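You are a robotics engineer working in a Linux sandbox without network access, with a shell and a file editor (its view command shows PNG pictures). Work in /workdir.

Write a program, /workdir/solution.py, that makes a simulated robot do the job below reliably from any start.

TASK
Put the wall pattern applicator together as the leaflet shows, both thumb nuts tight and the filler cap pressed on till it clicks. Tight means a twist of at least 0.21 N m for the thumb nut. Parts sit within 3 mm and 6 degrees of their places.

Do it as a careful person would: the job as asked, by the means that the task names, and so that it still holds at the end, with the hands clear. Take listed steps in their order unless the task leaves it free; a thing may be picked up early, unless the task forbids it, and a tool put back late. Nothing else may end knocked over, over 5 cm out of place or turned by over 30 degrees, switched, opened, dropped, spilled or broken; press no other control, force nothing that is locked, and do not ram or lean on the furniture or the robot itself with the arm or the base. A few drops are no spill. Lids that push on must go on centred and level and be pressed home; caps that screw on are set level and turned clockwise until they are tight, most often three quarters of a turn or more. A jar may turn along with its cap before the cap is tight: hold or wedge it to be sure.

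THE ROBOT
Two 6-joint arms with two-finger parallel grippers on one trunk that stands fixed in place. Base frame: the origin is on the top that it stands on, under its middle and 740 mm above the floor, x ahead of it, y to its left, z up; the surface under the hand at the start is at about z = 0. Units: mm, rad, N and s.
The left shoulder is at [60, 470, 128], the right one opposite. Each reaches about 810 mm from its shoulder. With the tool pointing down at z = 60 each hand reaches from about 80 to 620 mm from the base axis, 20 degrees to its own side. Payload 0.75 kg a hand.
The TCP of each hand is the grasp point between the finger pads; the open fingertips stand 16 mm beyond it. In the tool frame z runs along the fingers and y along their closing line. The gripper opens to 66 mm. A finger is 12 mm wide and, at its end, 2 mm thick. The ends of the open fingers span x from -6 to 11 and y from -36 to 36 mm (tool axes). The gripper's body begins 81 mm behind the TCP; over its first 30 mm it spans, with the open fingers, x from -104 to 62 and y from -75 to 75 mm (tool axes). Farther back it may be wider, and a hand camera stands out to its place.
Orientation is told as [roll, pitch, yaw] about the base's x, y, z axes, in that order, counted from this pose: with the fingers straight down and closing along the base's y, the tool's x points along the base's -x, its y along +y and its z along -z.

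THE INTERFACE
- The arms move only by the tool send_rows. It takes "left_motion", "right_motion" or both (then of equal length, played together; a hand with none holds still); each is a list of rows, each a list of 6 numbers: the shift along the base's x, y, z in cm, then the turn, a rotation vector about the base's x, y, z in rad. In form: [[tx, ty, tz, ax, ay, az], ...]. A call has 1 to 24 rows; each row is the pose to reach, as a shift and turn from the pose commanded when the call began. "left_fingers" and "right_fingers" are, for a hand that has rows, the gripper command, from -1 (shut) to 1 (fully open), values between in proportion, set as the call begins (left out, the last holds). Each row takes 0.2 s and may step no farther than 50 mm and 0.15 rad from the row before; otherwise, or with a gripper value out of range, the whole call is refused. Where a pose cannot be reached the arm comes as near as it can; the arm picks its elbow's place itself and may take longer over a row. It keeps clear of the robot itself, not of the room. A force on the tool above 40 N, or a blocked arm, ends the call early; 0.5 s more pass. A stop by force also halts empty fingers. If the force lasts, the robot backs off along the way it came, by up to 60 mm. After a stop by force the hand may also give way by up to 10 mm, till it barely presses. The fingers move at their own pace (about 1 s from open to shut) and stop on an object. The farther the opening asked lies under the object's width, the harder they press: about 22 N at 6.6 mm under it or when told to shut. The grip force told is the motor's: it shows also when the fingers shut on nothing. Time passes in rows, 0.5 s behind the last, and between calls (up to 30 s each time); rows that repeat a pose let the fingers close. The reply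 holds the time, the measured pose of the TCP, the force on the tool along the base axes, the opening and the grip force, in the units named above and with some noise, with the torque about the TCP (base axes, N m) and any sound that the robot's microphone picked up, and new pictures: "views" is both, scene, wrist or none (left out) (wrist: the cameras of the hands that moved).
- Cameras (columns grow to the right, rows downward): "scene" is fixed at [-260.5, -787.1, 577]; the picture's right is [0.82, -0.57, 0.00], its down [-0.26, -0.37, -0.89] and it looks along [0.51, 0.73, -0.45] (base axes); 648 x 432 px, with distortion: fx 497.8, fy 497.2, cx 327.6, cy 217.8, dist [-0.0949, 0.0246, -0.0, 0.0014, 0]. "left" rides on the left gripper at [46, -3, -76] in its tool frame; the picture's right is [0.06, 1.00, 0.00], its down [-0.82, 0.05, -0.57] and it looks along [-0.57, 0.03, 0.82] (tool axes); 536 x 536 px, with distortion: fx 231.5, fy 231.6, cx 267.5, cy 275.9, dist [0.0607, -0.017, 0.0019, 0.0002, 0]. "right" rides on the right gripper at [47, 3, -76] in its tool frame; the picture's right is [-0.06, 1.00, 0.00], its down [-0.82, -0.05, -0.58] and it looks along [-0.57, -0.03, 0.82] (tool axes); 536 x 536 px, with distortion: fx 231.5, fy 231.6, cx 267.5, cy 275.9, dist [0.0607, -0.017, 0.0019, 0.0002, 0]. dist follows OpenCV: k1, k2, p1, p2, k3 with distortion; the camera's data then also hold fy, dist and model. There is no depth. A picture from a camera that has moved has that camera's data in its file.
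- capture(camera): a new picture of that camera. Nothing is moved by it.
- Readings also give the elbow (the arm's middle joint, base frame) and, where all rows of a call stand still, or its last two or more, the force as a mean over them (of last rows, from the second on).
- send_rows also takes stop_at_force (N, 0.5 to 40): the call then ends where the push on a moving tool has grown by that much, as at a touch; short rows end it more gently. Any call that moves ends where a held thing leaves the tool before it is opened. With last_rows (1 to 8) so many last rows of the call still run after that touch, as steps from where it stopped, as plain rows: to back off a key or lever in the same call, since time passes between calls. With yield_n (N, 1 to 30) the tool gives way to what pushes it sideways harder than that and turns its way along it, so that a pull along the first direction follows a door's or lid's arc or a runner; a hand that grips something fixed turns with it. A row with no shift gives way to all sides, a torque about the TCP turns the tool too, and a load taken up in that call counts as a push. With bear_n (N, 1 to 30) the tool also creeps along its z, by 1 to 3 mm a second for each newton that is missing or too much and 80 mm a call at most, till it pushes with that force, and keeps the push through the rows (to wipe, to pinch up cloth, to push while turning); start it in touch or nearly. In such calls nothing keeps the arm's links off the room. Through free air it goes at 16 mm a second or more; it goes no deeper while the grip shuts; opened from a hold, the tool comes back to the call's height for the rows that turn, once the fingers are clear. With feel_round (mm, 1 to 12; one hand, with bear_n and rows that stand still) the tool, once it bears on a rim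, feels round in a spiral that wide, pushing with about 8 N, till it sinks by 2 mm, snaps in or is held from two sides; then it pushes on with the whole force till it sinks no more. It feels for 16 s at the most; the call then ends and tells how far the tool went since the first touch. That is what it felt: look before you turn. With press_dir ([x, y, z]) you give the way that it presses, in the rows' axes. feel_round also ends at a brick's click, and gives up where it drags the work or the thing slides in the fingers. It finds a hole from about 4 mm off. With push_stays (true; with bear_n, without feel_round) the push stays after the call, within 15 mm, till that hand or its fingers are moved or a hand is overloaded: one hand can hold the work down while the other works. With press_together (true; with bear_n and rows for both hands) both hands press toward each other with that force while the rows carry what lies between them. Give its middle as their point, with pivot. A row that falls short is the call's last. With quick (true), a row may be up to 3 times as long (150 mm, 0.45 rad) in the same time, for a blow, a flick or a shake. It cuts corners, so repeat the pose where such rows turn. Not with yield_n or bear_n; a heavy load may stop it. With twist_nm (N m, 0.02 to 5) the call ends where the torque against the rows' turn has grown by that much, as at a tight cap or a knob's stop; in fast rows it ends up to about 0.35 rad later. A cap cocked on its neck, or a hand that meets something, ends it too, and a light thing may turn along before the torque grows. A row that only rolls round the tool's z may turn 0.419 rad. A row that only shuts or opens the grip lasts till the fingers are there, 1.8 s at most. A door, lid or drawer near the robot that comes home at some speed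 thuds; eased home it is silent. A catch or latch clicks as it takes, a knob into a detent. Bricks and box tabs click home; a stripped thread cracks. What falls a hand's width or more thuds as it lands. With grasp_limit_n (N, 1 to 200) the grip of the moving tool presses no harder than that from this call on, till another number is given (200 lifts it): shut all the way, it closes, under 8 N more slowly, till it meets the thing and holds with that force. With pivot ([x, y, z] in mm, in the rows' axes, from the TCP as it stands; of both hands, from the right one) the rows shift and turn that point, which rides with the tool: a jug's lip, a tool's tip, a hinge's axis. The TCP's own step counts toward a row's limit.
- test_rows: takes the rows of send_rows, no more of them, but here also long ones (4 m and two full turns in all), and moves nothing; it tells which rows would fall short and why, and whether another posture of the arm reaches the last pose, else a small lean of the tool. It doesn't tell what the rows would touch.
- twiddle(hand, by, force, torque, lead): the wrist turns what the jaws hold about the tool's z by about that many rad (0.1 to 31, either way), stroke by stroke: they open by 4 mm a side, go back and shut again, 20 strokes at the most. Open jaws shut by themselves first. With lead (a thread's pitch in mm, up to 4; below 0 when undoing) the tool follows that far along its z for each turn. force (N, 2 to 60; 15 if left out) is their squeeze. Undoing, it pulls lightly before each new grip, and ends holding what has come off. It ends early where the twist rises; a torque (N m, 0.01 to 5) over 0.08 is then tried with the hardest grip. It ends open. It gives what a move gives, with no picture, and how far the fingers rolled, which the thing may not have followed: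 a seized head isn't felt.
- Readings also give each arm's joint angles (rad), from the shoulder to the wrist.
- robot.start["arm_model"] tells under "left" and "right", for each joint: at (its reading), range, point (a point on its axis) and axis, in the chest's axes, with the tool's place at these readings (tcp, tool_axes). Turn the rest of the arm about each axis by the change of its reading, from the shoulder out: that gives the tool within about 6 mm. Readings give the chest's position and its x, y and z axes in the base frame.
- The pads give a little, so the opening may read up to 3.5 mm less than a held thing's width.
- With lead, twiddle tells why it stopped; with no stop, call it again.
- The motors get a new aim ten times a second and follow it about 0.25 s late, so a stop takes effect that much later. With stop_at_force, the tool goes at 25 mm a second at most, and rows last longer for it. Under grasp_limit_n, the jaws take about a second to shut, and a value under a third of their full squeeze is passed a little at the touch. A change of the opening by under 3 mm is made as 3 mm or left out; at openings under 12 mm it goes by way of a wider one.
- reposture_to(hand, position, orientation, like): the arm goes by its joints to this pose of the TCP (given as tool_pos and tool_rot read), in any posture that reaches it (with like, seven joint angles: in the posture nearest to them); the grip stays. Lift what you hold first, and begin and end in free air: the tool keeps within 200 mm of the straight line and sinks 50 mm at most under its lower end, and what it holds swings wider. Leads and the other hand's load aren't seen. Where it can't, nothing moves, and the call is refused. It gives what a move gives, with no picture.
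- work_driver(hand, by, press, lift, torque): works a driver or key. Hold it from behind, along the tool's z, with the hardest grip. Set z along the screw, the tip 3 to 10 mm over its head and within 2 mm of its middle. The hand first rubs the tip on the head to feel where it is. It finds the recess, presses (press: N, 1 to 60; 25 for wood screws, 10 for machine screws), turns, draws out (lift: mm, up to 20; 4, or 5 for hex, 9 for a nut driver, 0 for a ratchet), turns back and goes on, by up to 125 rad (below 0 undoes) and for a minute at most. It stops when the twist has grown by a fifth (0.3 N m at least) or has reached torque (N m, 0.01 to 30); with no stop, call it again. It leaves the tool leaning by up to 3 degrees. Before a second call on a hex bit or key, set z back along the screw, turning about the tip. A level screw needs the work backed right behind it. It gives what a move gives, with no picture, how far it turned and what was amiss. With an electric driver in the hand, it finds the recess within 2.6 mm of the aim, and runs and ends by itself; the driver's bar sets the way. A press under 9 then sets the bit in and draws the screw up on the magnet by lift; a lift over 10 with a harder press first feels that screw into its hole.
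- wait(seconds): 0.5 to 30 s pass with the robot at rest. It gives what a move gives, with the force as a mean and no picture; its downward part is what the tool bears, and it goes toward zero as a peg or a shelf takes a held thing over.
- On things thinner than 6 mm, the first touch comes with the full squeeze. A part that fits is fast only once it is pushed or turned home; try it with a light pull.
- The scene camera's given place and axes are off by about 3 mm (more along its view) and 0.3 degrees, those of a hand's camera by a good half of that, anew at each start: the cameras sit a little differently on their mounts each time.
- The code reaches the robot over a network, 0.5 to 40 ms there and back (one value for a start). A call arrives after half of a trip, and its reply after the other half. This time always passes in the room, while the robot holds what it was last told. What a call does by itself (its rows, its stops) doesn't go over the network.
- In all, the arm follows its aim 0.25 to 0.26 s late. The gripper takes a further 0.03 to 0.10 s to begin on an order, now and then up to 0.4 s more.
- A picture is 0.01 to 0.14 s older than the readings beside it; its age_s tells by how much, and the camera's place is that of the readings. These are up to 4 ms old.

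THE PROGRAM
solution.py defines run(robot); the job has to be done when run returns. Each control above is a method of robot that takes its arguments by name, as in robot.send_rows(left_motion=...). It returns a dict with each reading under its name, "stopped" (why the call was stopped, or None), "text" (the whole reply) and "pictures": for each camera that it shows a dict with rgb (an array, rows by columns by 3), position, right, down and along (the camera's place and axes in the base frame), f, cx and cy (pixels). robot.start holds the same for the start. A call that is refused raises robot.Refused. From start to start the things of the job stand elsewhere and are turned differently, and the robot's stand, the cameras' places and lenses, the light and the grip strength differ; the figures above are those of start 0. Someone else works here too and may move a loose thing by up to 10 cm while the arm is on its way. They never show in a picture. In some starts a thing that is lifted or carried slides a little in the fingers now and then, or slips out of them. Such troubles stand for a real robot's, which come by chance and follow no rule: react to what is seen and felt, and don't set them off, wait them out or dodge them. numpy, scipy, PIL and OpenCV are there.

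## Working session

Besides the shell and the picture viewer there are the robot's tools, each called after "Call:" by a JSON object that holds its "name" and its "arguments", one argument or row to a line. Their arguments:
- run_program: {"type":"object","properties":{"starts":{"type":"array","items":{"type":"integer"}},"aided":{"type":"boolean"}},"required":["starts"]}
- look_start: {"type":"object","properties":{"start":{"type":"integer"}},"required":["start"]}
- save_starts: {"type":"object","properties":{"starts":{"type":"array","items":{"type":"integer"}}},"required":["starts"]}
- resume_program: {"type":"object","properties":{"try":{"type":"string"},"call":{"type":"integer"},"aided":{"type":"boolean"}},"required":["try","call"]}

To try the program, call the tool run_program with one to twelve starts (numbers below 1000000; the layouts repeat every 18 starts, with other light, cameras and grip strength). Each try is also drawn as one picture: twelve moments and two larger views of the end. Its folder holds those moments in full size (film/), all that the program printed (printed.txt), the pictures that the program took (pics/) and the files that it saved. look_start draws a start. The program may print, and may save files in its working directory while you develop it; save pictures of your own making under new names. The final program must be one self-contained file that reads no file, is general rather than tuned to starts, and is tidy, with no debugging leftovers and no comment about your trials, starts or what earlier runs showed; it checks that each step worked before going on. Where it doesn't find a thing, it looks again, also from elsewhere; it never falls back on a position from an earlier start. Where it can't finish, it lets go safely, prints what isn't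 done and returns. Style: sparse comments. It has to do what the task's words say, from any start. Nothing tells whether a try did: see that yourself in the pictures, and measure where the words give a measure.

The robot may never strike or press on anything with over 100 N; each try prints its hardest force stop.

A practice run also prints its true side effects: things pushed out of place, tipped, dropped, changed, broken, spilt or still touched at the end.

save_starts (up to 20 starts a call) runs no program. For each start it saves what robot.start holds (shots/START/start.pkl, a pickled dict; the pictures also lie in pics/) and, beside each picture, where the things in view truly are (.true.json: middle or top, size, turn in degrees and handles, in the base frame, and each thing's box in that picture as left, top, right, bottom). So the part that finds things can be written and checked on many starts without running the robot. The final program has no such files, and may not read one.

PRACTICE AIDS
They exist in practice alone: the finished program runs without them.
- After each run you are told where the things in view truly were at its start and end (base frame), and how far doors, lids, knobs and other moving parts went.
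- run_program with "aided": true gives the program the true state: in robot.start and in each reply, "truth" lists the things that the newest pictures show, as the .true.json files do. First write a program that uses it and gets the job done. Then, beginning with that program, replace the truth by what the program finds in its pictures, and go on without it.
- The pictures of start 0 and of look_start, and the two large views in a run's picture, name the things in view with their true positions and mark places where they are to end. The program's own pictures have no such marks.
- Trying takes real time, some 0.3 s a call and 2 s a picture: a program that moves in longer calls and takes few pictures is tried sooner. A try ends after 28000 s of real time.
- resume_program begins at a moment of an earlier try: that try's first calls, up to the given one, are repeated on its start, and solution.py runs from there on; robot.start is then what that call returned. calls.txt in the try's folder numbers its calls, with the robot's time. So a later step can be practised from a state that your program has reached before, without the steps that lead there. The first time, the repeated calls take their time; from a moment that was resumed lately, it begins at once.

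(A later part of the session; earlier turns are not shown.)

```bash
cd /workdir && cat p/2_view.py p/3_parts.py
```

```text
# ---------------------------------------------------------------- shapes

def hull(corners):
    """A convex solid as rows (normal, offset); inside, every row is negative."""
    planes = ConvexHull(corners).equations
    return planes[np.unique(planes.round(4), axis=0, return_index=True)[1]]


def cuboid(low, high):
    return np.c_[np.r_[np.eye(3), -np.eye(3)], np.r_[-np.maximum(low, high), np.minimum(low, high)]]


def moved(solids, M):
    back = inv(M)
    return [solid @ back for solid in solids]


def hidden(solids, eye, points, grow):
    """Which points lie behind or inside the solids, grown by so many mm, seen from the eye."""
    mask = np.zeros(len(points), bool)
    rays = points - eye
    for solid in solids:
        slope = rays @ solid[:, :3].T + 1e-12
        t = (grow - solid[:, 3] - solid[:, :3] @ eye) / slope
        mask |= np.where(slope < 0, t, 0).max(1) < np.where(slope < 0, 1, t).min(1).clip(None, 1)
    return mask


def clearance(solids, points):
    return min(((points @ solid[:, :3].T + solid[:, 3]).max(1).min(initial=np.inf) for solid in solids), default=np.inf)


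class Shape:
    """Edges to look for in pictures, with solids and surface points to keep clear of."""

    def __init__(self, spacing):
        self.spacing = spacing
        self.points, self.tangents, self.cloud = (np.zeros((0, 3)) for _ in range(3))
        self.solids, self.bulks, self.barrels, self.fillets = [], [], [], []

    def edges(self, points, tangents):
        self.points = np.r_[self.points, points]
        self.tangents = np.r_[self.tangents, np.broadcast_to(tangents, points.shape)]

    def line(self, a, b, spacing=None):
        a, b = np.array(a, float), np.array(b, float)
        length = norm(b - a)
        n = max(1, round(length / (spacing or self.spacing)))
        end = min(0.25, 0.8 / length)
        self.edges(a + (end + (1 - 2 * end) * (np.arange(n)[:, None] + 0.5) / n) * (b - a), (b - a) / length)

    def outline(self, corners, spacing=None):
        for a, b in zip(corners, corners[1:] + corners[:1]):
            self.line(a, b, spacing)

    def rectangle(self, x0, x1, y0, y1, z, spacing=None):
        self.outline([(x0, y0, z), (x1, y0, z), (x1, y1, z), (x0, y1, z)], spacing)

    def circle(self, centre, radius, n, axis=2):
        a = np.arange(n) * 2 * math.pi / n
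        plane = np.roll(np.eye(3), -axis - 1, 0)[:2]
        self.edges(centre + radius * np.c_[np.cos(a), np.sin(a)] @ plane, np.c_[-np.sin(a), np.cos(a)] @ plane)

    def box(self, low, high, drawn=False, grain=5):
        self.solids.append(cuboid(low, high))
        self.bulks.append(np.array(list(itertools.product(*zip(low, high))), float))
        steps = [np.linspace(a, b, math.ceil(abs(b - a) / grain) + 1) for a, b in zip(low, high)]
        grid = np.stack(np.meshgrid(*steps), -1).reshape(-1, 3)
        self.cloud = np.r_[self.cloud, grid[((grid == low) | (grid == high)).any(1)]]
        if drawn:
            for z in low[2], high[2]:
                self.rectangle(low[0], high[0], low[1], high[1], z)
            for x, y in itertools.product((low[0], high[0]), (low[1], high[1])):
                self.line((x, y, low[2]), (x, y, high[2]), 2)

    def barrel(self, foot, radius, length, n=0, axis=2):
        axes, foot = np.roll(np.eye(3), -axis - 1, 0), np.array(foot, float)
        sides = 8 if radius < 5 else 20
        a = np.arange(sides) * 2 * math.pi / sides
        ring = np.c_[np.cos(a), np.sin(a)] @ axes[:2]
        normals = np.r_[ring, [axes[2], -axes[2]]]
        self.solids.append(np.c_[normals, -normals @ foot - np.r_[[radius * math.cos(a[1] / 2)] * sides, length, 0]])
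        along = np.linspace(0, length, math.ceil(length / 5) + 1)[:, None, None] * axes[2]
        self.bulks.append((foot + radius * ring + along[[0, -1]]).reshape(-1, 3))
        self.cloud = np.r_[self.cloud, (foot + radius * ring + along).reshape(-1, 3), [foot, foot + length * axes[2]]]
        if n:
            self.barrels.append((foot, axes[2], radius, length * np.linspace(0.15, 0.85, n)[:, None]))

    @cached_property
    def middle(self):
        return (self.cloud.min(0) + self.cloud.max(0)) / 2

    @cached_property
    def radius(self):
        return norm(self.cloud - self.middle, axis=1).max()

    def seen_from(self, eye):
        """Edge points and tangents that the shape itself does not hide."""
        points, tangents = [self.points], [self.tangents]
        for foot, axis, radius, heights in self.barrels:
            out = eye - foot - axis * ((eye - foot) @ axis)
            k = min(radius / norm(out), 1)
            out = out / norm(out)
            across = np.cross(axis, out) * math.sqrt(1 - k * k)
            for side in -1, 1:
                points.append(foot + radius * (k * out + side * across) + heights * axis)
                tangents.append(np.broadcast_to(axis, points[-1].shape))
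        for radius, z, rounding in self.fillets:
            out = np.array([(math.cos(a), math.sin(a), 0) for a in np.arange(0, 360, 9) * DEG])
            core = (radius - rounding) * out + (z - rounding) * Z
            slope = -((eye - core) * out).sum(1, keepdims=True) / (eye[2] - z + rounding + 1e-9)
            far = slope[:, 0] > 0
            points.append((core + rounding * (out + slope * Z) / np.hypot(1, slope))[far])
            tangents.append(np.cross(Z, out[far]))
        points, tangents = np.concatenate(points), np.concatenate(tangents)
        shown = ~hidden(self.solids, eye, points, -0.15)
        return points[shown], tangents[shown]


FINGER = np.array([(-1.4, 0, 16.6), (8.4, 0, 16.6), (8.4, 1.9, 16.6), (-1.4, 1.9, 16.6), (16.7, 20.3, -25),
                   (-16, 20.3, -25), (-27, 3, -55), (24, 3, -55), (24, 30, -60), (-27, 30, -60)])
FINGER_SOLID = hull(FINGER)
PADS, TIPS = 12 * Z, 16.6 * Z
PALM = [((-35, -75, -112), (25, 75, -75)), ((-105, -23, -128), (-35, 23, -80)),
        ((25, -12, -100), (53, 12, -52)), ((-40, -40, -235), (62, 40, -100))]
PALM_SOLIDS = [cuboid(*box) for box in PALM]
PALM_CORNERS = np.array([corner for box in PALM for corner in itertools.product(*zip(*box))], float)


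def finger_solids(width):
    solid = FINGER_SOLID @ shift(y=-width / 2)
    return [solid, solid * [1, -1, 1, 1]]


def finger_corners(width):
    corners = FINGER + width / 2 * Y
    return [corners, corners * [1, -1, 1]]


def finger_shape(width):
    shape = Shape(1.5)
    for s in -1, 1:
        y = s * width / 2
        shape.line((8.42, y + s * 1.88, 16.6), (16.65, y + s * 20.32, -25))
        shape.line((-1.4, y - s * 0.08, 16.6), (-23.56, y + s * 6.02, -45))
        shape.line((-1.4, y - s * 0.08, 16.6), (8.42, y - s * 0.08, 16.6), 1)
    return shape


# ---------------------------------------------------------------- pictures

HUES = {"red": (345, 26, 0.45), "orange": (11, 17, 0.35), "wood": (28, 16, 0.25), "yellow": (38.5, 22, 0.25),
        "green": (95, 70, 0.15), "blue": (205, 35, 0.45)}  # first hue, span, least saturation
TINTS = {name: k for k, name in enumerate(["bare", "pale", *HUES])}


def camera_pose(picture):
    u, _, v = np.linalg.svd(np.array([picture["right"], picture["down"], picture["along"]]).T)
    M = shift(*picture["position"])
    M[:3, :3] = u @ v
    return M


class View:
    """A picture from a wrist camera."""

    def __init__(self, arm, picture):
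        self.arm, self.q, self.width = arm, arm.q.copy(), arm.width
        self.rgb = picture["rgb"]
        self.size = self.rgb.shape[0]
        self.lens = np.array([[picture["f"], 0, picture["cx"]], [0, picture["fy"], picture["cy"]], [0, 0, 1]])
        self.dist = np.array(picture["dist"], float)
        self.update()

    def update(self):
        self.tool = self.arm.tool(self.q)
        self.pose = self.tool @ self.arm.mount
        self.eye, self.back = self.pose[:3, 3], inv(self.pose)

    def pixels(self, points):
        points = apply(self.back, points)
        k1, k2, p1, p2 = self.dist[:4]
        x, y = (np.clip(points[..., i] / np.maximum(points[..., 2], 1e-3), -1.6, 1.6) for i in (0, 1))
        r = x * x + y * y
        k = 1 + r * (k1 + k2 * r)
        u = x * k + 2 * p1 * x * y + p2 * (r + 2 * x * x)
        v = y * k + p1 * (r + 2 * y * y) + 2 * p2 * x * y
        return np.stack([u, v], -1) * self.lens.diagonal()[:2] + self.lens[:2, 2]

    def ground(self, pixels, z):
        """Where the pixels' rays meet the level z."""
        flat = cv2.undistortPoints(np.array(pixels, float).reshape(-1, 1, 2), self.lens, self.dist)[:, 0]
        rays = np.c_[flat, np.ones(len(flat))] @ self.pose[:3, :3].T
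        return self.eye + rays * ((z - self.eye[2]) / np.minimum(rays[:, 2], -1e-3))[:, None]

    @property
    @lru_cache(8)
    def image(self):
        return cv2.GaussianBlur(self.rgb.astype(np.float32), (0, 0), 0.6)

    @cached_property
    def free(self):
        """Pixels that the fingers leave free."""
        mask = np.ones((self.size, self.size), np.uint8)
        t = np.linspace(0, 1, 7)[:, None, None, None]
        for corners in finger_corners(self.width):
            chords = (t * corners[:, None] + (1 - t) * corners).reshape(-1, 3)
            cv2.fillConvexPoly(mask, cv2.convexHull(self.pixels(apply(self.tool, chords)).astype(np.int32)), 0)
        mask[[0, -1]] = mask[:, [0, -1]] = mask[int(0.8 * self.size):] = 0
        return cv2.erode(mask, np.ones((7, 7))) > 0

    def sample(self, layer, pixels):
        at = (pixels + 0.5).astype(int).clip(0, self.size - 1)
        return layer[at[..., 1], at[..., 0]]

    def shows(self, points):
        return self.sample(self.free, self.pixels(points))

    @property
    @lru_cache(12)
    def contrast(self):
        """How well an edge of each of eight directions fits at each pixel."""
        image = cv2.GaussianBlur(self.image, (0, 0), 0.8)
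        gx, gy = cv2.Sobel(image, -1, 1, 0) / 8, cv2.Sobel(image, -1, 0, 1) / 8
        xx, xy, yy = (gx * gx).sum(2), (gx * gy).sum(2), (gy * gy).sum(2)
        slopes = [np.sqrt(np.abs(xx * c * c + 2 * xy * c * s + yy * s * s))
                  for c, s in ((math.cos(a), math.sin(a)) for a in np.arange(8) * math.pi / 8)]
        total = np.sqrt(xx + yy) + 8
        return np.array([100 * (slopes[k] - slopes[k - 4]) / total * self.free for k in range(8)], np.int8)

    @cached_property
    def tints(self):
        """For each pixel, a bit for each of TINTS that it has."""
        top, bottom = self.image.max(2), self.image.min(2)
        bare = (top - bottom < 0.25 * top) & (top > 60) & (top < 230) & self.free
        table = np.median(self.image[bare if bare.sum() > 2000 else self.free], 0) + 1
        for spread in (161, 161), (61, 61):
            ratio = self.image / table
            top, bottom = ratio.max(2), ratio.min(2)
            bare = ((top - bottom < 0.12 * top) & (top > 0.7) & (top < 1.17) & self.free).astype(np.float32)[..., None]
            table = (cv2.blur(self.image * bare, spread) + 0.01 * table) / (cv2.blur(bare, spread)[..., None] + 0.01)
        hue, saturation, value = cv2.split(cv2.cvtColor((self.image / table).astype(np.float32), cv2.COLOR_RGB2HSV))
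        grey = (saturation < 0.22) & (value > 0.55)
        pale = grey & (value + 2.5 * saturation * (abs(hue - 50) < 25) > 1.17)
        hues = [(saturation > least) & (value > 0.3) & ((hue - low) % 360 < span) for low, span, least in HUES.values()]
        return np.packbits(np.dstack([grey & ~pale, pale, *hues]), axis=-1)

    def tints_at(self, pixels):
        return np.unpackbits(self.sample(self.tints, pixels), axis=-1)


# ---------------------------------------------------------------- fitting shapes to pictures

def trace(view, shape, M, blinds=None):
    """The shape's visible edge points with their pixels and the edges' normals there."""
    points, tangents = shape.seen_from(apply(inv(M), view.eye))
    world = apply(M, points)
    pixels = view.pixels(world)
    keep = (pixels > 4).all(1) & (pixels < view.size - 5).all(1)
    if blinds is not None:
        keep &= ~hidden(moved(finger_solids(view.width), view.tool), view.eye, world, 1.3)
        keep &= ~hidden(blinds, view.eye, world, 0.8)
    along = view.pixels(world[keep] + 0.1 * tangents[keep] @ M[:3, :3].T) - pixels[keep]
    along /= norm(along, axis=1, keepdims=True) + 1e-12
    return points[keep], pixels[keep], along[:, ::-1] * [-1, 1]


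def match(view, pixels, normals, reach):
    """Offset along each normal to the likeliest edge within reach, and a weight for it."""
    steps = np.arange(-reach - 1.5, reach + 1.6, 0.5)
    line = pixels[:, None] + normals[:, None] * steps[:, None]
    aside = (normals[:, ::-1] * [-1, 1])[:, None]
    profile = sum(cv2.remap(view.image, (line + k * aside).astype(np.float32), None, cv2.INTER_CUBIC,
                            borderMode=cv2.BORDER_REPLICATE) for k in (-1, 0, 1)) / 3
    slope = norm(profile[:, 2:] - profile[:, :-2], axis=2)
    before, here, after = slope[:, :-2], slope[:, 1:-1], slope[:, 2:]
    merit = ((here >= after) & (here > before)) * np.minimum(here, 25) * np.exp(-1.4 * (steps[2:-2] / reach) ** 2)
    best = np.arange(len(pixels)), merit.argmax(1)
    a, b, c = before[best], here[best], after[best]
    offset = steps[2:-2][best[1]] + 0.25 * (a - c) / np.minimum(a - 2 * b + c, -1e-6)
    return offset, ((merit[best] > 0) & (b > 4.5)) * np.minimum(b / 20, 1)


Fit = namedtuple("Fit", "pose score count information")


def fit(shape, M, views, doubt, reaches=(4, 3, 2, 1.5), blinds=(), axes=None):
    """Refines the pose M; doubt is how far off it may be along and about the given axes."""
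    axes = placed(np.eye(4), M[:3, 3]) if axes is None else axes
    local = inv(axes) @ M
    prior = np.diag(1 / np.array(doubt, float) ** 2)
    d, information, good, count = np.zeros(6), prior, 0, 0
    for reach in (*reaches, reaches[-1]):
        M = axes @ exp(d) @ local
        slopes, offsets, weights = [], [], []
        for view in views:
            points, pixels, normals = trace(view, shape, M, blinds)
            if len(points):
                world = apply(M, points)
                push = np.stack([((view.pixels(world + 0.01 * e) - pixels) * normals).sum(1) * 100
                                 for e in axes[:3, :3].T], 1)
                slopes.append(np.c_[push, np.cross(apply(exp(d) @ local, points) - d[:3], push)])
                for store, value in zip((offsets, weights), match(view, pixels, normals, reach)):
                    store.append(value)
        if not slopes:
            return Fit(M, 0, 0, prior)
        J, offset, weight = np.concatenate(slopes), np.concatenate(offsets), np.concatenate(weights)
        step = np.zeros(6)
        for scale in 0.6, 0.4, 0.25, 0.25:
            w = weight ** 2 / (1 + ((offset - J @ step) / (scale * reach)) ** 2)
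            information = J.T @ (J * w[:, None]) + prior
            step = np.linalg.solve(information, J.T @ (w * offset) - prior @ d)
        d = d + step
        good, count = ((np.abs(offset - J @ step) < 0.7) & (weight > 0)).sum(), len(offset)
    return Fit(axes @ exp(d) @ local, good / count, count, information)


def search(shape, guesses, views, reach, step, best=3, slack=0):
    """Slides each guess over the table and returns the poses whose edges fit best; views may differ by slack steps."""
    span = np.arange(-reach, reach + 0.01, step)
    moves = np.stack(np.meshgrid(span, span), -1).reshape(-1, 2)
    found = []
    for M in guesses:
        total, count = np.zeros(len(moves)), 10
        for view in views:
            points, pixels, normals = trace(view, shape, M)
            pick = np.flatnonzero(view.sample(view.free, pixels))
            pick = pick[::1 + len(pick) // 120]
            world, pixels = apply(M, points[pick]), pixels[pick]
            way = np.round(np.arctan2(normals[pick, 1], normals[pick, 0]) * 8 / math.pi).astype(int) % 8
            drift = np.stack([view.pixels(world + e) - pixels for e in (X, Y)], 1)
            at = (pixels[:, None] + moves @ drift + 0.5).astype(int).clip(0, view.size - 1)
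            merit = view.contrast[way[:, None], at[..., 1], at[..., 0]].sum(0).astype(np.float32)
            near = cv2.dilate(merit.reshape(len(span), -1), np.ones((2 * slack + 1,) * 2)).ravel()
            total += 0.8 * near + 0.2 * merit
            count += len(pick)
        found.append((total.max() / count, shift(*moves[total.argmax()]) @ M))
    return [M for _, M in sorted(found, key=lambda f: -f[0])[:best]]


def best_fit(shape, guesses, views, doubt, **options):
    return max((fit(shape, M, views, doubt, **options) for M in guesses),
               key=lambda f: f.score * f.count / (f.count + 10))


# ---------------------------------------------------------------- the kit

TOP = 56  # the frame's top above the table
RAIL = 107  # pockets and studs lie this far to each side
STUD, PIN, SLOT, NECK = -26, 26, 86, (120, -50)


def frame_shape():
    shape = Shape(4)
    for s in -1, 1:
        shape.box((-88, s * 96, 0), (140, s * 118, TOP))
        shape.line((-88, s * 118, TOP), (140, s * 118, TOP))
        shape.line((-88, s * 96, TOP), (83, s * 96, TOP))
        shape.line((-88, s * 96, TOP), (-88, s * 118, TOP))
        for x in -88, 140:
            shape.line((x, s * 118, 28), (x, s * 118, TOP))
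        for x in -52, 0, 52:
            shape.rectangle(x - 10.4, x + 10.4, s * RAIL - 7.4, s * RAIL + 7.4, TOP, 2)
        for x in SLOT - 2, SLOT + 2:
            shape.line((x, s * 96, TOP), (x, s * RAIL, TOP), 2)
        shape.line((SLOT - 2, s * RAIL, TOP), (SLOT + 2, s * RAIL, TOP), 2)
        shape.barrel((STUD, s * RAIL, TOP), 3, 34)
        shape.barrel((PIN, s * RAIL, TOP), 3, 28)
    shape.box((96, -96, 0), (140, 96, TOP))
    shape.line((96, -96, TOP), (96, 96, TOP))
    shape.line((140, -118, TOP), (140, 118, TOP))
    shape.box((-88, -96, 0), (-83, 96, 42))
    for x in -88, -83:
        shape.line((x, -96, 42), (x, 96, 42))
    shape.barrel((*NECK, TOP), 10, 8, 3)
    for radius in 10, 6.5:
        shape.circle((*NECK, TOP + 8), radius, 24)
    shape.barrel((140, 0, 40), 15, 94, axis=0)
    return shape


def block_shape():
    shape = Shape(1.6)
    half = [(10, 0), (10, 26), (7.3, 26), (4.3, 22), (4.3, 12.5)]
    profile = half + [(-x, z) for x, z in half[::-1]]
    for y in -7, 7:
        shape.outline([(x, y, z) for x, z in profile])
    for x, z in profile:
        if z != 22:
            shape.line((x, -7, z), (x, 7, z))
    shape.box((-10, -7, 0), (10, 7, 12.5))
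    for s in -1, 1:
        shape.box((s * 10, -7, 0), (s * 4.3, 7, 22))
        shape.box((s * 10, -7, 0), (s * 7.3, 7, 26))
    return shape


def roller_shape(radius, end):
    shape = Shape(4)
    shape.barrel((0, 4 - end, 0), radius, 2 * end - 8, 20, axis=1)
    shape.barrel((0, -end, 0), 24.8, 2 * end, axis=1)
    for s in -1, 1:
        shape.circle((0, s * end, 0), 24.8, 40, axis=1)
        shape.barrel((0, s * 83 - 8, 0), 9.9, 16, 8, axis=1)
        shape.circle((0, s * 75, 0), 9.9, 16, axis=1)
        shape.circle((0, s * 95, 0), 6.2, 12, axis=1)
        shape.barrel((0, s * 105.5 - 10.5, 0), 3.8, 21, 4, axis=1)
    return shape


def wiper_shape():
    shape = Shape(5)
    shape.box((-1.5, -106, 0), (1.5, 106, 33), drawn=True)
    shape.box((-6, -69, 33), (6, 69, 45), drawn=True)
    return shape


def stand_shape():
    shape = Shape(4)
    shape.box((-118, -14, 0), (118, 14, 20), drawn=True)
    return shape


def bar_shape():
    shape = Shape(3)
    shape.box((-68, -10, 0), (68, 10, 10), drawn=True)
    for x, z in itertools.product((STUD, PIN), (0, 10)):
        shape.circle((x, 0, z), 3.5, 16)
    return shape


def nut_shape():
    shape = Shape(2)
    shape.barrel((0, 0, 6), 14.1, 10, 4)
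    shape.barrel((0, 0, 0), 7, 6)
    for z, radius, n in (6, 14.1, 30), (16, 14.1, 30), (16, 3, 14), (0, 3, 14), (0, 7, 20):
        shape.circle((0, 0, z), radius, n)
    return shape


def cap_shape():
    shape = Shape(2)
    shape.barrel((0, 0, 0), 14.1, 14, 4)
    shape.barrel((0, 0, 0), 12.2, 16)
    shape.fillets.append((14.05, 16, 1.8))
    for radius in 10.3, 14.05:
        shape.circle((0, 0, 0), radius, 40)
    return shape


FRAME = frame_shape()
```

```bash
cd /workdir && cat p/4_calib.py p/5_plan.py p/6_find.py
```

```text
# ---------------------------------------------------------------- calibration

def heading(arm, point):
    x, y, _ = point - shoulder(arm.side)
    return math.atan2(y, x)


def outward(azimuth, tilt=0.0, lean=0.0, spin=0.0):
    """Tool orientation that points down, tilted away along the azimuth."""
    return turn(azimuth * Z) @ turn(-tilt * Y) @ turn(lean * X) @ turn(spin * Z) @ DOWN


def around_shoulder(arm, azimuth, radius, z, tilt=0):
    a = SIDE[arm.side] * azimuth * DEG
    x, y, _ = shoulder(arm.side)
    return placed(outward(a, tilt * DEG), (x + radius * math.cos(a), y + radius * math.sin(a), z))


def viewpoint(arm, point, distance, tilt=0, lean=0, spin=0):
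    """Joints that show the point above the fingertips, tilting farther as the reach needs it."""
    for more in range(0, 65, 5):
        R = outward(heading(arm, point), (tilt + more) * DEG, lean * DEG, spin * DEG)
        q = arm.solve(placed(R, point - R[:3, :3] @ (arm.mount[:3, 3] + distance * np.array([-0.15, 0, 0.99]))))
        if q is not None and q[2] > 0.65:
            return q
    return None


def find_mount(arm, views):
    """Finds how the camera sits on the hand from the fingers' outline."""
    blend = copy.copy(views[0])
    blend.rgb = np.mean([view.rgb for view in views], 0)
    guesses = [blend.pose @ shift(*offset) @ blend.back @ blend.tool
               for offset in itertools.product((-4, -2, 0, 2, 4), (-4, -2, 0, 2, 4), (-3, 3))]
    found = best_fit(finger_shape(blend.width), guesses, [blend], [2, 2, 2, 0.002, 0.002, 0.002],
                     reaches=(6, 5, 3, 2), blinds=None, axes=blend.pose)
    if found.score > 0.5:
        arm.mount = inv(found.pose) @ blend.pose


def frame_outline(views):
    """Rough middle and turn (but for quarter turns) of the green frame."""
    x, y = np.meshgrid(np.arange(0, 800, 4.0), np.arange(-600, 600, 4.0))
    grid = np.stack([x, y, np.full_like(x, TOP - 10)], -1)
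    votes, seen = 0, 0
    for view in views:
        pixels = view.pixels(grid)
        free = view.sample(view.free, pixels)
        votes, seen = votes + free * view.tints_at(pixels)[..., TINTS["green"]], seen + free
    mask = cv2.morphologyEx((votes > 0.45 * seen).astype(np.uint8), cv2.MORPH_OPEN, np.ones((7, 7)))
    n, labels, stats, _ = cv2.connectedComponentsWithStats(mask)
    if n < 2 or stats[1:, 4].max() < 1200:
        return None
    middle, _, angle = cv2.minAreaRect(grid[labels == 1 + stats[1:, 4].argmax()][:, :2].astype(np.float32))
    return shift(*middle) @ turn(angle * DEG * Z)


def sight_frame(view, guesses, wide):
    """Fits the frame in one picture and keeps the result to calibrate that arm."""
    if wide:
        tips = [(0, 0, 0), (0.05, 0, 0), (-0.05, 0, 0), (0, 0.05, 0), (0, -0.05, 0)]
        eye = shift(*view.eye)
        guesses = [eye @ turn(tip) @ inv(eye) @ M @ turn(a * Z)
                   for M in guesses for tip in tips for a in np.arange(-0.09, 0.1, 0.03)]
        guesses = [placed(M, (*view.ground(view.pixels(M[:3, 3]), 0)[0, :2], 0)) for M in guesses]
    guesses = search(FRAME, guesses, [view], 44 if wide else 14, 2, 4 if wide else 1)
    M = best_fit(FRAME, guesses, [view], [15] * 3 + [0.06] * 3, reaches=(8, 6, 4, 3, 2)).pose
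    found = fit(FRAME, M, [view], [15] * 3 + [0.06] * 3, (2, 1.5), axes=M)
    if found.score < 0.65 or found.count < 150:
        return None
    lever = inv(found.pose) @ view.pose
    carry = np.block([[np.eye(3), np.cross(np.eye(3), lever[:3, 3])], [np.zeros((3, 3)), np.eye(3)]])
    spread = np.linalg.inv(found.information) + carry @ np.diag([0.25 ** 2] * 3 + [6e-4 ** 2] * 3) @ carry.T
    view.arm.sightings.append((view.q, lever, np.linalg.cholesky(np.linalg.inv(spread)).T))
    return found.pose


def calibrate(arms, frame):
    """Fits each arm's errors and the frame's pose to all sightings; returns that pose."""
    doubt = np.r_[[0.05] * 6, [4] * 3, [0.6] * 3, [0.003] * 3]

    def pose(x):
        return shift(*x[:2]) @ turn(x[2] * Z)

    def misfit(x):
        out = []
        for arm, fix in zip(arms, x[3:].reshape(2, -1)):
            out.append(fix / doubt)
            for q, lever, weight in arm.sightings:
                out.append(weight @ log(lever @ inv(arm.tool(q, fix) @ arm.mount) @ pose(x)))
        return np.concatenate(out)

    start = np.r_[frame[:2, 3], math.atan2(frame[1, 0], frame[0, 0]), arms[0].fix, arms[1].fix]
    x = least_squares(misfit, start, loss="soft_l1", f_scale=3, x_scale=np.r_[5, 5, 0.02, doubt, doubt],
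                      ftol=1e-3, max_nfev=15).x
    arms[0].fix, arms[1].fix = x[3:].reshape(2, -1)
    return pose(x)


# ---------------------------------------------------------------- parts and ways to hold them

Hold = namedtuple("Hold", "pose width cost")
Patch = namedtuple("Patch", "tint length width level")
HALVES = [np.eye(4), turn(math.pi * Z)]
ROUND = [turn(a * DEG * Z) for a in range(0, 360, 30)]
UPRIGHT = (-54, -47, *range(-40, 41, 10), 47, 54)
AROUND, DIAMETERS = range(-180, 180, 10), range(0, 180, 15)


def holds(centre, width, spins, reach, tilts=UPRIGHT, leans=(0,), ahead=2.0, cost=0.0):
    """Tool poses in a part's axes; the fingertips pass the centre by reach."""
    return [Hold(shift(*centre) @ turn(lean * DEG * Y) @ turn((spin + flip) * DEG * Z) @ DOWN @ turn(tilt * DEG * Y)
                 @ shift(-ahead, 0, reach - 16.6), width, cost)
            for lean in leans for spin in spins for flip in (0, 180) for tilt in tilts]


class Kind:
    """A sort of thing: how it looks from above, how it can lie, how it is held to go in and otherwise."""

    def __init__(self, name, shape, patch, turns=((0, 0, 0),), propped=(), lifts=(0,), twins=HALVES, grips=(),
                 others=(), entry=0, loose=1):
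        self.name, self.shape, self.patch, self.lifts, self.twins = name, shape, patch, lifts, twins
        self.grips, self.holds = list(grips), [*grips, *others]
        self.entry, self.loose = entry, loose  # it enters its seat so far and is let go so far above it
        self.long = patch.length > patch.width
        extent = np.ptp(shape.cloud, axis=0)
        self.lengthwise = turn((extent[1] > 2 * extent[0]) * math.pi / 2 * Z)
        self.rests, self.propped = [self.settled(angles) for angles in turns], [self.settled(a) for a in propped]
        self.steady = [rest for rest, angles in zip(self.rests, turns) if sum(angles) % 90 == 0]

    def settled(self, angles):
        """The pose, turned by so many degrees, that rests on the table at the origin."""
        M = turn(np.multiply(angles, DEG)) @ self.lengthwise
        return shift(*-apply(M, self.shape.middle)[:2], -apply(M, self.shape.cloud)[:, 2].min()) @ M

    @cached_property
    def stances(self):
        """The poses to try at a patch of its tint."""
        poses, yaws = [], (-2, 0, 2, 178, 180, 182) if self.long else range(0, 360, 10)
        for rest, yaw in itertools.product(self.rests + self.propped, yaws):
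            M = turn(yaw * DEG * Z) @ rest
            if all(apart(M @ twin, other)[1] > 0.01 for twin in self.twins for other in poses):
                poses.append(M)
        return poses


def roller(name, tint, radius, end):
    return Kind(name, roller_shape(radius, end), Patch(tint, 149, 48, 35), propped=[(0, 7, 0), (0, 14, 0)],
                lifts=(15, 0), entry=14, loose=2, grips=holds((0, 0, 0), 50, [90], 3, leans=(-27, -20, 0, 20, 27)))


BLOCK = Kind("bearing block", block_shape(), Patch("pale", 20, 20, 14),
             [(0, 0, 0), (90, 0, 0), (0, 90, 0), (180, 0, 0)], entry=12, loose=3, grips=holds((0, 0, 13), 14, [0], 3),
             others=holds((0, 0, 10), 14, [0], 3, AROUND, cost=1) + holds((0, 0, 12), 20, [90], 2, AROUND, cost=1.5))
SPONGE, PATTERN, SCOOP = ROLLERS = [roller("sponge roller", "yellow", 25.15, 73.8),
                                    roller("pattern roller", "red", 25.15, 74.4),
                                    roller("scoop roller", "blue", 25.6, 73.6)]
WIPER = Kind("wiper", wiper_shape(), Patch("pale", 212, 33, 5), [(0, 0, 0), (82, 0, 0), (180, 0, 0)], entry=15.5,
             grips=[hold for y in (0, -25, 25) for hold in holds((0, y, 39), 12, [90], 5, cost=abs(y) / 40)],
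             others=[hold for y in (-35, 35) for s in (-1, 1)
                     for hold in holds((-1.5 * s, y, 22.5), 45.5, [90], 4.4, [0], [82 * s], cost=1)])
BAR = Kind("keeper bar", bar_shape(), Patch("pale", 136, 20, 10), [(0, 0, 0), (90, 0, 0)], [(25, 0, 0)], (0, 8),
           entry=20, grips=holds((0, 0, 7), 20, [0], 5) + holds((0, 0, 7), 20, [0], 2, cost=1.5))
NUT = Kind("thumb nut", nut_shape(), Patch("yellow", 28, 28, 14), [(0, 0, 0), (40, 0, 0), (90, 0, 0), (180, 0, 0)],
           twins=ROUND, entry=10, grips=holds((0, 0, 10), 28, DIAMETERS, 6, [0], ahead=0),
           others=holds((0, 0, 10), 28, DIAMETERS, 5) + holds((0, 0, 9), 28, DIAMETERS, 2, AROUND, cost=1.5))
CAP = Kind("filler cap", cap_shape(), Patch("orange", 28, 28, 14), [(0, 0, 0), (90, 0, 0), (180, 0, 0)],
           twins=ROUND, entry=8, loose=2, grips=holds((0, 0, 10), 28, DIAMETERS, 5),
           others=holds((0, 0, 8), 28, DIAMETERS, 2, AROUND, cost=1.5))
STAND = Kind("wiper stand", stand_shape(), Patch("wood", 236, 28, 14))


class Part:
    def __init__(self, kind, pose=None):
        self.kind, self.shape, self.pose = kind, kind.shape, pose
        self.known, self.seated, self.fast = pose is not None, False, False

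    @property
    def middle(self):
        return apply(self.pose, self.shape.middle)

    def meets(self, other):
        points = apply(inv(other.pose) @ self.pose, np.r_[self.shape.cloud, [self.shape.middle]])
        return norm(self.middle - other.middle) < 14 or clearance(other.shape.solids, points) < -4.5


def surroundings():
    """The leaflet that leans beyond the frame's handle, and the jig, in the frame's axes."""
    shape = Shape(1)
    for k in range(9):
        shape.box((215 + 22 * k, 22, 0), (237 + 22 * k, 458, 30 * k + 35), grain=20)
    shape.box((-100, -130, 0), (152, 130, 24), grain=8)
    return shape


def body():
    """The robot's trunk and the feet of its arms."""
    shape = Shape(1)
    shape.barrel((0, 0, 0), 52, 40)
    shape.barrel((0, 0, 0), 28, 400)
    for side, (radius, height) in itertools.product(SIDE, ((105, 25), (78, 87), (63, 170))):
        shape.barrel((*shoulder(side)[:2], 0), radius, height)
    return shape


def guard():
    """The space round the arms' feet that the robot keeps its hands out of."""
    shape = Shape(1)
    for side, (z, radius, height) in itertools.product(SIDE, ((0, 109, 25), (30, 119, 57))):
        shape.barrel((*shoulder(side)[:2], z), radius, height)
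    return shape


def hand():
    shape = Shape(1)
    for box in *PALM, ((-16, -45, -25), (17, 45, 17)), ((-27, -55, -75), (25, 55, -25)):
        shape.box(*box, grain=12)
    return shape


SURROUNDINGS, GUARD, OTHER_HAND = surroundings(), guard(), hand()
ROBOT = [(body(), np.eye(4)), (GUARD, np.eye(4))]
FINGER_POINTS = np.array([FINGER[a] + t * (FINGER[b] - FINGER[a]) for t in np.linspace(0, 1, 9)
                          for a, b in ((0, 1), (2, 3), (2, 4), (3, 5), (0, 6), (1, 7))])


def room(tool, opening, things, table=0.0):
    """The hand's least distance from the things and from a table at that level."""
    fingers = FINGER_POINTS + opening / 2 * Y
    points = apply(tool, np.r_[fingers, fingers * [1, -1, 1], PALM_CORNERS])
    least = points[:, 2].min() - table
    solids, wrist = finger_solids(opening) + PALM_SOLIDS, apply(tool, -100 * Z)
    for shape, M in things:
        if norm(apply(M, shape.middle) - wrist) < shape.radius + 175:
            cloud = apply(inv(tool) @ M, shape.cloud)
            cloud = cloud[(np.abs(cloud[:, :2]) < 125).all(1) & (cloud[:, 2] < 36)]
            if len(cloud):
                least = min(least, clearance(solids, cloud), clearance(shape.solids, apply(inv(M), points)))
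    return least


def passable(tool, opening, things, table, least):
    return all(room(shift(*up * way_out(tool)) @ tool, opening, things, table) > least for up in (0, 12, 30))


def table_under(part, pose):
    """The lowest level that the fingers may come to at this part; they may brush the table beside a long one."""
    return min(0, apply(pose, part.shape.cloud)[:, 2].min()) - 3 * part.kind.long


def strain(arm, tool):
    """How awkward it is for the arm to work at this pose; None where it cannot."""
    low = arm.solve(tool, -0.04)
    if low is None or arm.solve(shift(z=30) @ tool, -0.02) is None:
        return None
    margin = np.minimum(low - LOW, HIGH - low)
    return ((0.12 / (margin + 0.05)).clip(0.25).sum() - 1.5 + (low[5] / 2.5) ** 2 + 8 * max(0, 1.0 - low[2]) ** 2
            + 3.5 * (1 + tool[2, 2]))


# ---------------------------------------------------------------- finding things

CELL = 3


class Overview:
    """The tints that some views show, as seen from straight above."""

    def __init__(self, views, centre=(360, 0), reach=(390, 640)):
        self.views, self.levels = views, {}
        spans = (np.arange(c - r, c + r, CELL) for c, r in zip(centre, reach))
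        self.cells = np.stack(np.meshgrid(*spans, indexing="ij"), -1)

    def layer(self, tint, z):
        if z not in self.levels:
            grid = np.dstack([self.cells, np.full(self.cells.shape[:2], z)])
            total, weights = 0, 1e-9
            for view in self.views:
                pixels = view.pixels(grid)
                tints = view.tints_at(pixels)
                weight = view.sample(view.free, pixels) * (300 / norm(grid - view.eye, axis=-1)) ** 4
                weight *= 1 - 0.9 * tints[..., TINTS["green"]]
                total, weights = total + tints * weight[..., None], weights + weight
            self.levels[z] = (total / weights[..., None]).astype(np.float16)
        return self.levels[z][..., TINTS[tint]].astype(np.float32)

    def covered(self, things, z, margin=0):
        """The cells where the things reach above the level z."""
        mask = np.zeros(self.cells.shape[:2], np.uint8)
        for shape, M in things:
            for corners in shape.bulks:
                corners = apply(M, corners)
                if corners[:, 2].max() > z:
                    cells = np.round((corners[:, :2] - self.cells[0, 0]) / CELL).astype(np.int32)
                    cv2.fillConvexPoly(mask, cv2.convexHull(cells[:, ::-1].copy()), 1)
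        return cv2.dilate(mask, np.ones((2 * margin + 1,) * 2)) > 0

    def peaks(self, patch, lift, count, things):
        """Poses where the tint stands out in the patch's outline, off the things, with how well it does."""
        z = patch.level + lift
        layer, bare = self.layer(patch.tint, z), self.layer("bare", z)
        span = np.arange(-(patch.length // 2 // CELL) - 4, patch.length // 2 // CELL + 5) * CELL
        x, y = np.meshgrid(span, span, indexing="ij")
        yaws = np.arange(0, 180, 3) * DEG if patch.length > patch.width else [0]
        merits = []
        for a in yaws:
            along, across = x * math.cos(a) + y * math.sin(a), y * math.cos(a) - x * math.sin(a)
            out = np.maximum(abs(along) - patch.length / 2, abs(across) - patch.width / 2)
            out = out if len(yaws) > 1 else np.hypot(x, y) - patch.width / 2
            inner, ring = out < -1, (out > 3) & (out < 10)
            merits.append(cv2.filter2D(layer, -1, inner / inner.sum() - ring / ring.sum())
                          * cv2.filter2D(0.5 + 0.5 * bare, -1, ring / ring.sum()))
        merit, yaw = np.max(merits, 0) * ~self.covered(things, lift + 9), np.argmax(merits, 0)
        tops = np.argwhere((merit >= cv2.dilate(merit, np.ones((9, 9)))) & (merit > 0.05))
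        tops = sorted(map(tuple, tops), key=lambda top: -merit[top])[:count]
        return [(merit[top], shift(*self.cells[top], lift) @ turn(yaws[yaw[top]] * Z)) for top in tops]

    def clutter(self, things):
        """Whatever else stands on the table, as clouds of points."""
        clouds = []
        for z, top in (5, 8), (14, 18), (35, 38), (50, 60):
            mask = ((self.layer("bare", z) < 0.25) & ~self.covered(things, 0, 3 + z // 3)).astype(np.uint8)
            mask = cv2.morphologyEx(mask, cv2.MORPH_OPEN, np.ones((3, 3)))
            inside = cv2.erode(mask, np.ones((3, 3)))
            inside[::4, ::4] = 0
            clouds += [(*cell, top) for cell in self.cells[mask > inside]]
        clouds, shapes = np.array(clouds, float).reshape(-1, 3), []
        for tile in np.unique(clouds[:, :2] // 150, axis=0):
            shapes.append(Shape(1))
            shapes[-1].cloud = clouds[(clouds[:, :2] // 150 == tile).all(1)]
        return shapes


def evidence(found):
    """How strongly a fit speaks for its pose; parts mostly stand upright."""
    return (found.score - 0.4) * math.sqrt(found.count) * (1.15 if found.pose[2, 2] > 0.95 else 1)


def recognise(kind, guesses, views, blinds):
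    """The guess that fits best in the nearest views, and how well; the views need not quite agree."""
    middle = apply(guesses[0], kind.shape.middle)
    outline = apply(guesses[0], kind.shape.cloud[::7])

    def worth(view):
        return (view.shows(outline) & ~hidden(blinds, view.eye, outline, 0)).mean() ** 3 / norm(view.eye - middle)

    views = [view for view in sorted(views, key=worth)[-3:] if worth(view) > 1e-4]
    if not views:
        return 0, guesses[0]
    upright = [M for M in guesses if M[2, 2] > 0.95]
    trials = [[fit(kind.shape, search(kind.shape, [M], [view], 3, 1)[0], [view], [2, 2, 0.3, 0.01, 0.01, 0.08],
                   (2, 1.5), blinds, shift(*apply(M, kind.shape.middle))) for view in views]
              for some in (upright, [M for M in guesses if M[2, 2] <= 0.95])
              for M in search(kind.shape, some, views, 15 if kind.long else 9, 1.5, 2, slack=2)]
    fits = max(trials, key=lambda fits: sum(map(evidence, fits)))
    return np.mean([found.score * found.count / (found.count + 5) for found in fits]), fits[-1].pose


def candidates(kind, count, overview, lifts, things, blinds):
    """Poses in which the overview may show things of that kind, each with its merit."""
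    found = []
    for lift in lifts:
        for merit, M in overview.peaks(kind.patch, lift, 3 * count + 3, things):
            score, pose = recognise(kind, [M @ stance for stance in kind.stances], overview.views, blinds)
            found.append((score + 0.25 * merit - 0.05 * (lift not in kind.lifts), pose))
    return found


def measure(part, views, blinds):
    """The part's pose from close by, whichever way it lies."""
    kind, shape, middle = part.kind, part.shape, part.middle
    x, y, _ = (part.pose @ inv(kind.lengthwise))[:3, 0]
    foot = shift(*middle[:2], apply(part.pose, shape.cloud)[:, 2].min()) @ turn(math.atan2(y, x) * Z)
    swings = (-0.03, 0, 0.03) if kind.long else (-0.12, 0, 0.12)
    near = [shift(*middle + z * Z) @ turn(a * Z) @ shift(*-middle) @ part.pose for a in swings for z in range(-8, 9, 4)]
    far = [shift(z=z) @ foot @ stance for stance in kind.stances for z in (-3, 3, -foot[2, 3])[:2 + (foot[2, 3] > 6)]]

    def fitted(M, tilt, reaches=(4, 3, 2, 1.5)):
        return fit(shape, M, views, [4, 4, 4, tilt, tilt, 0.2], reaches, blinds, shift(*apply(M, shape.middle)))

    guesses = search(shape, near, views, 14, 1) + search(shape, far, views, 14, 1, 4)
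    best = max((fitted(M, 0.005) for M in guesses), key=evidence)
    pivot = shift(*apply(best.pose, shape.middle)) @ placed(foot, (0, 0, 0))
    tips = [(0, 0), (0.2, 0), (-0.2, 0)] + [(0, k * (0.05 if kind.long else 0.2)) for k in (-1, 1)]
    tipped = [pivot @ turn((*tip, 0)) @ inv(pivot) @ best.pose for tip in tips]
    tipped = max((fitted(M, 0.2, (7, 5, 3, 2, 1.5)) for M in tipped), key=evidence)
    if evidence(tipped) > (1.5 if kind is WIPER else 1.12) * evidence(best):
        best = tipped
    return best._replace(pose=min((best.pose @ twin for twin in kind.twins), key=lambda M: apart(M, part.pose)[1]))
```

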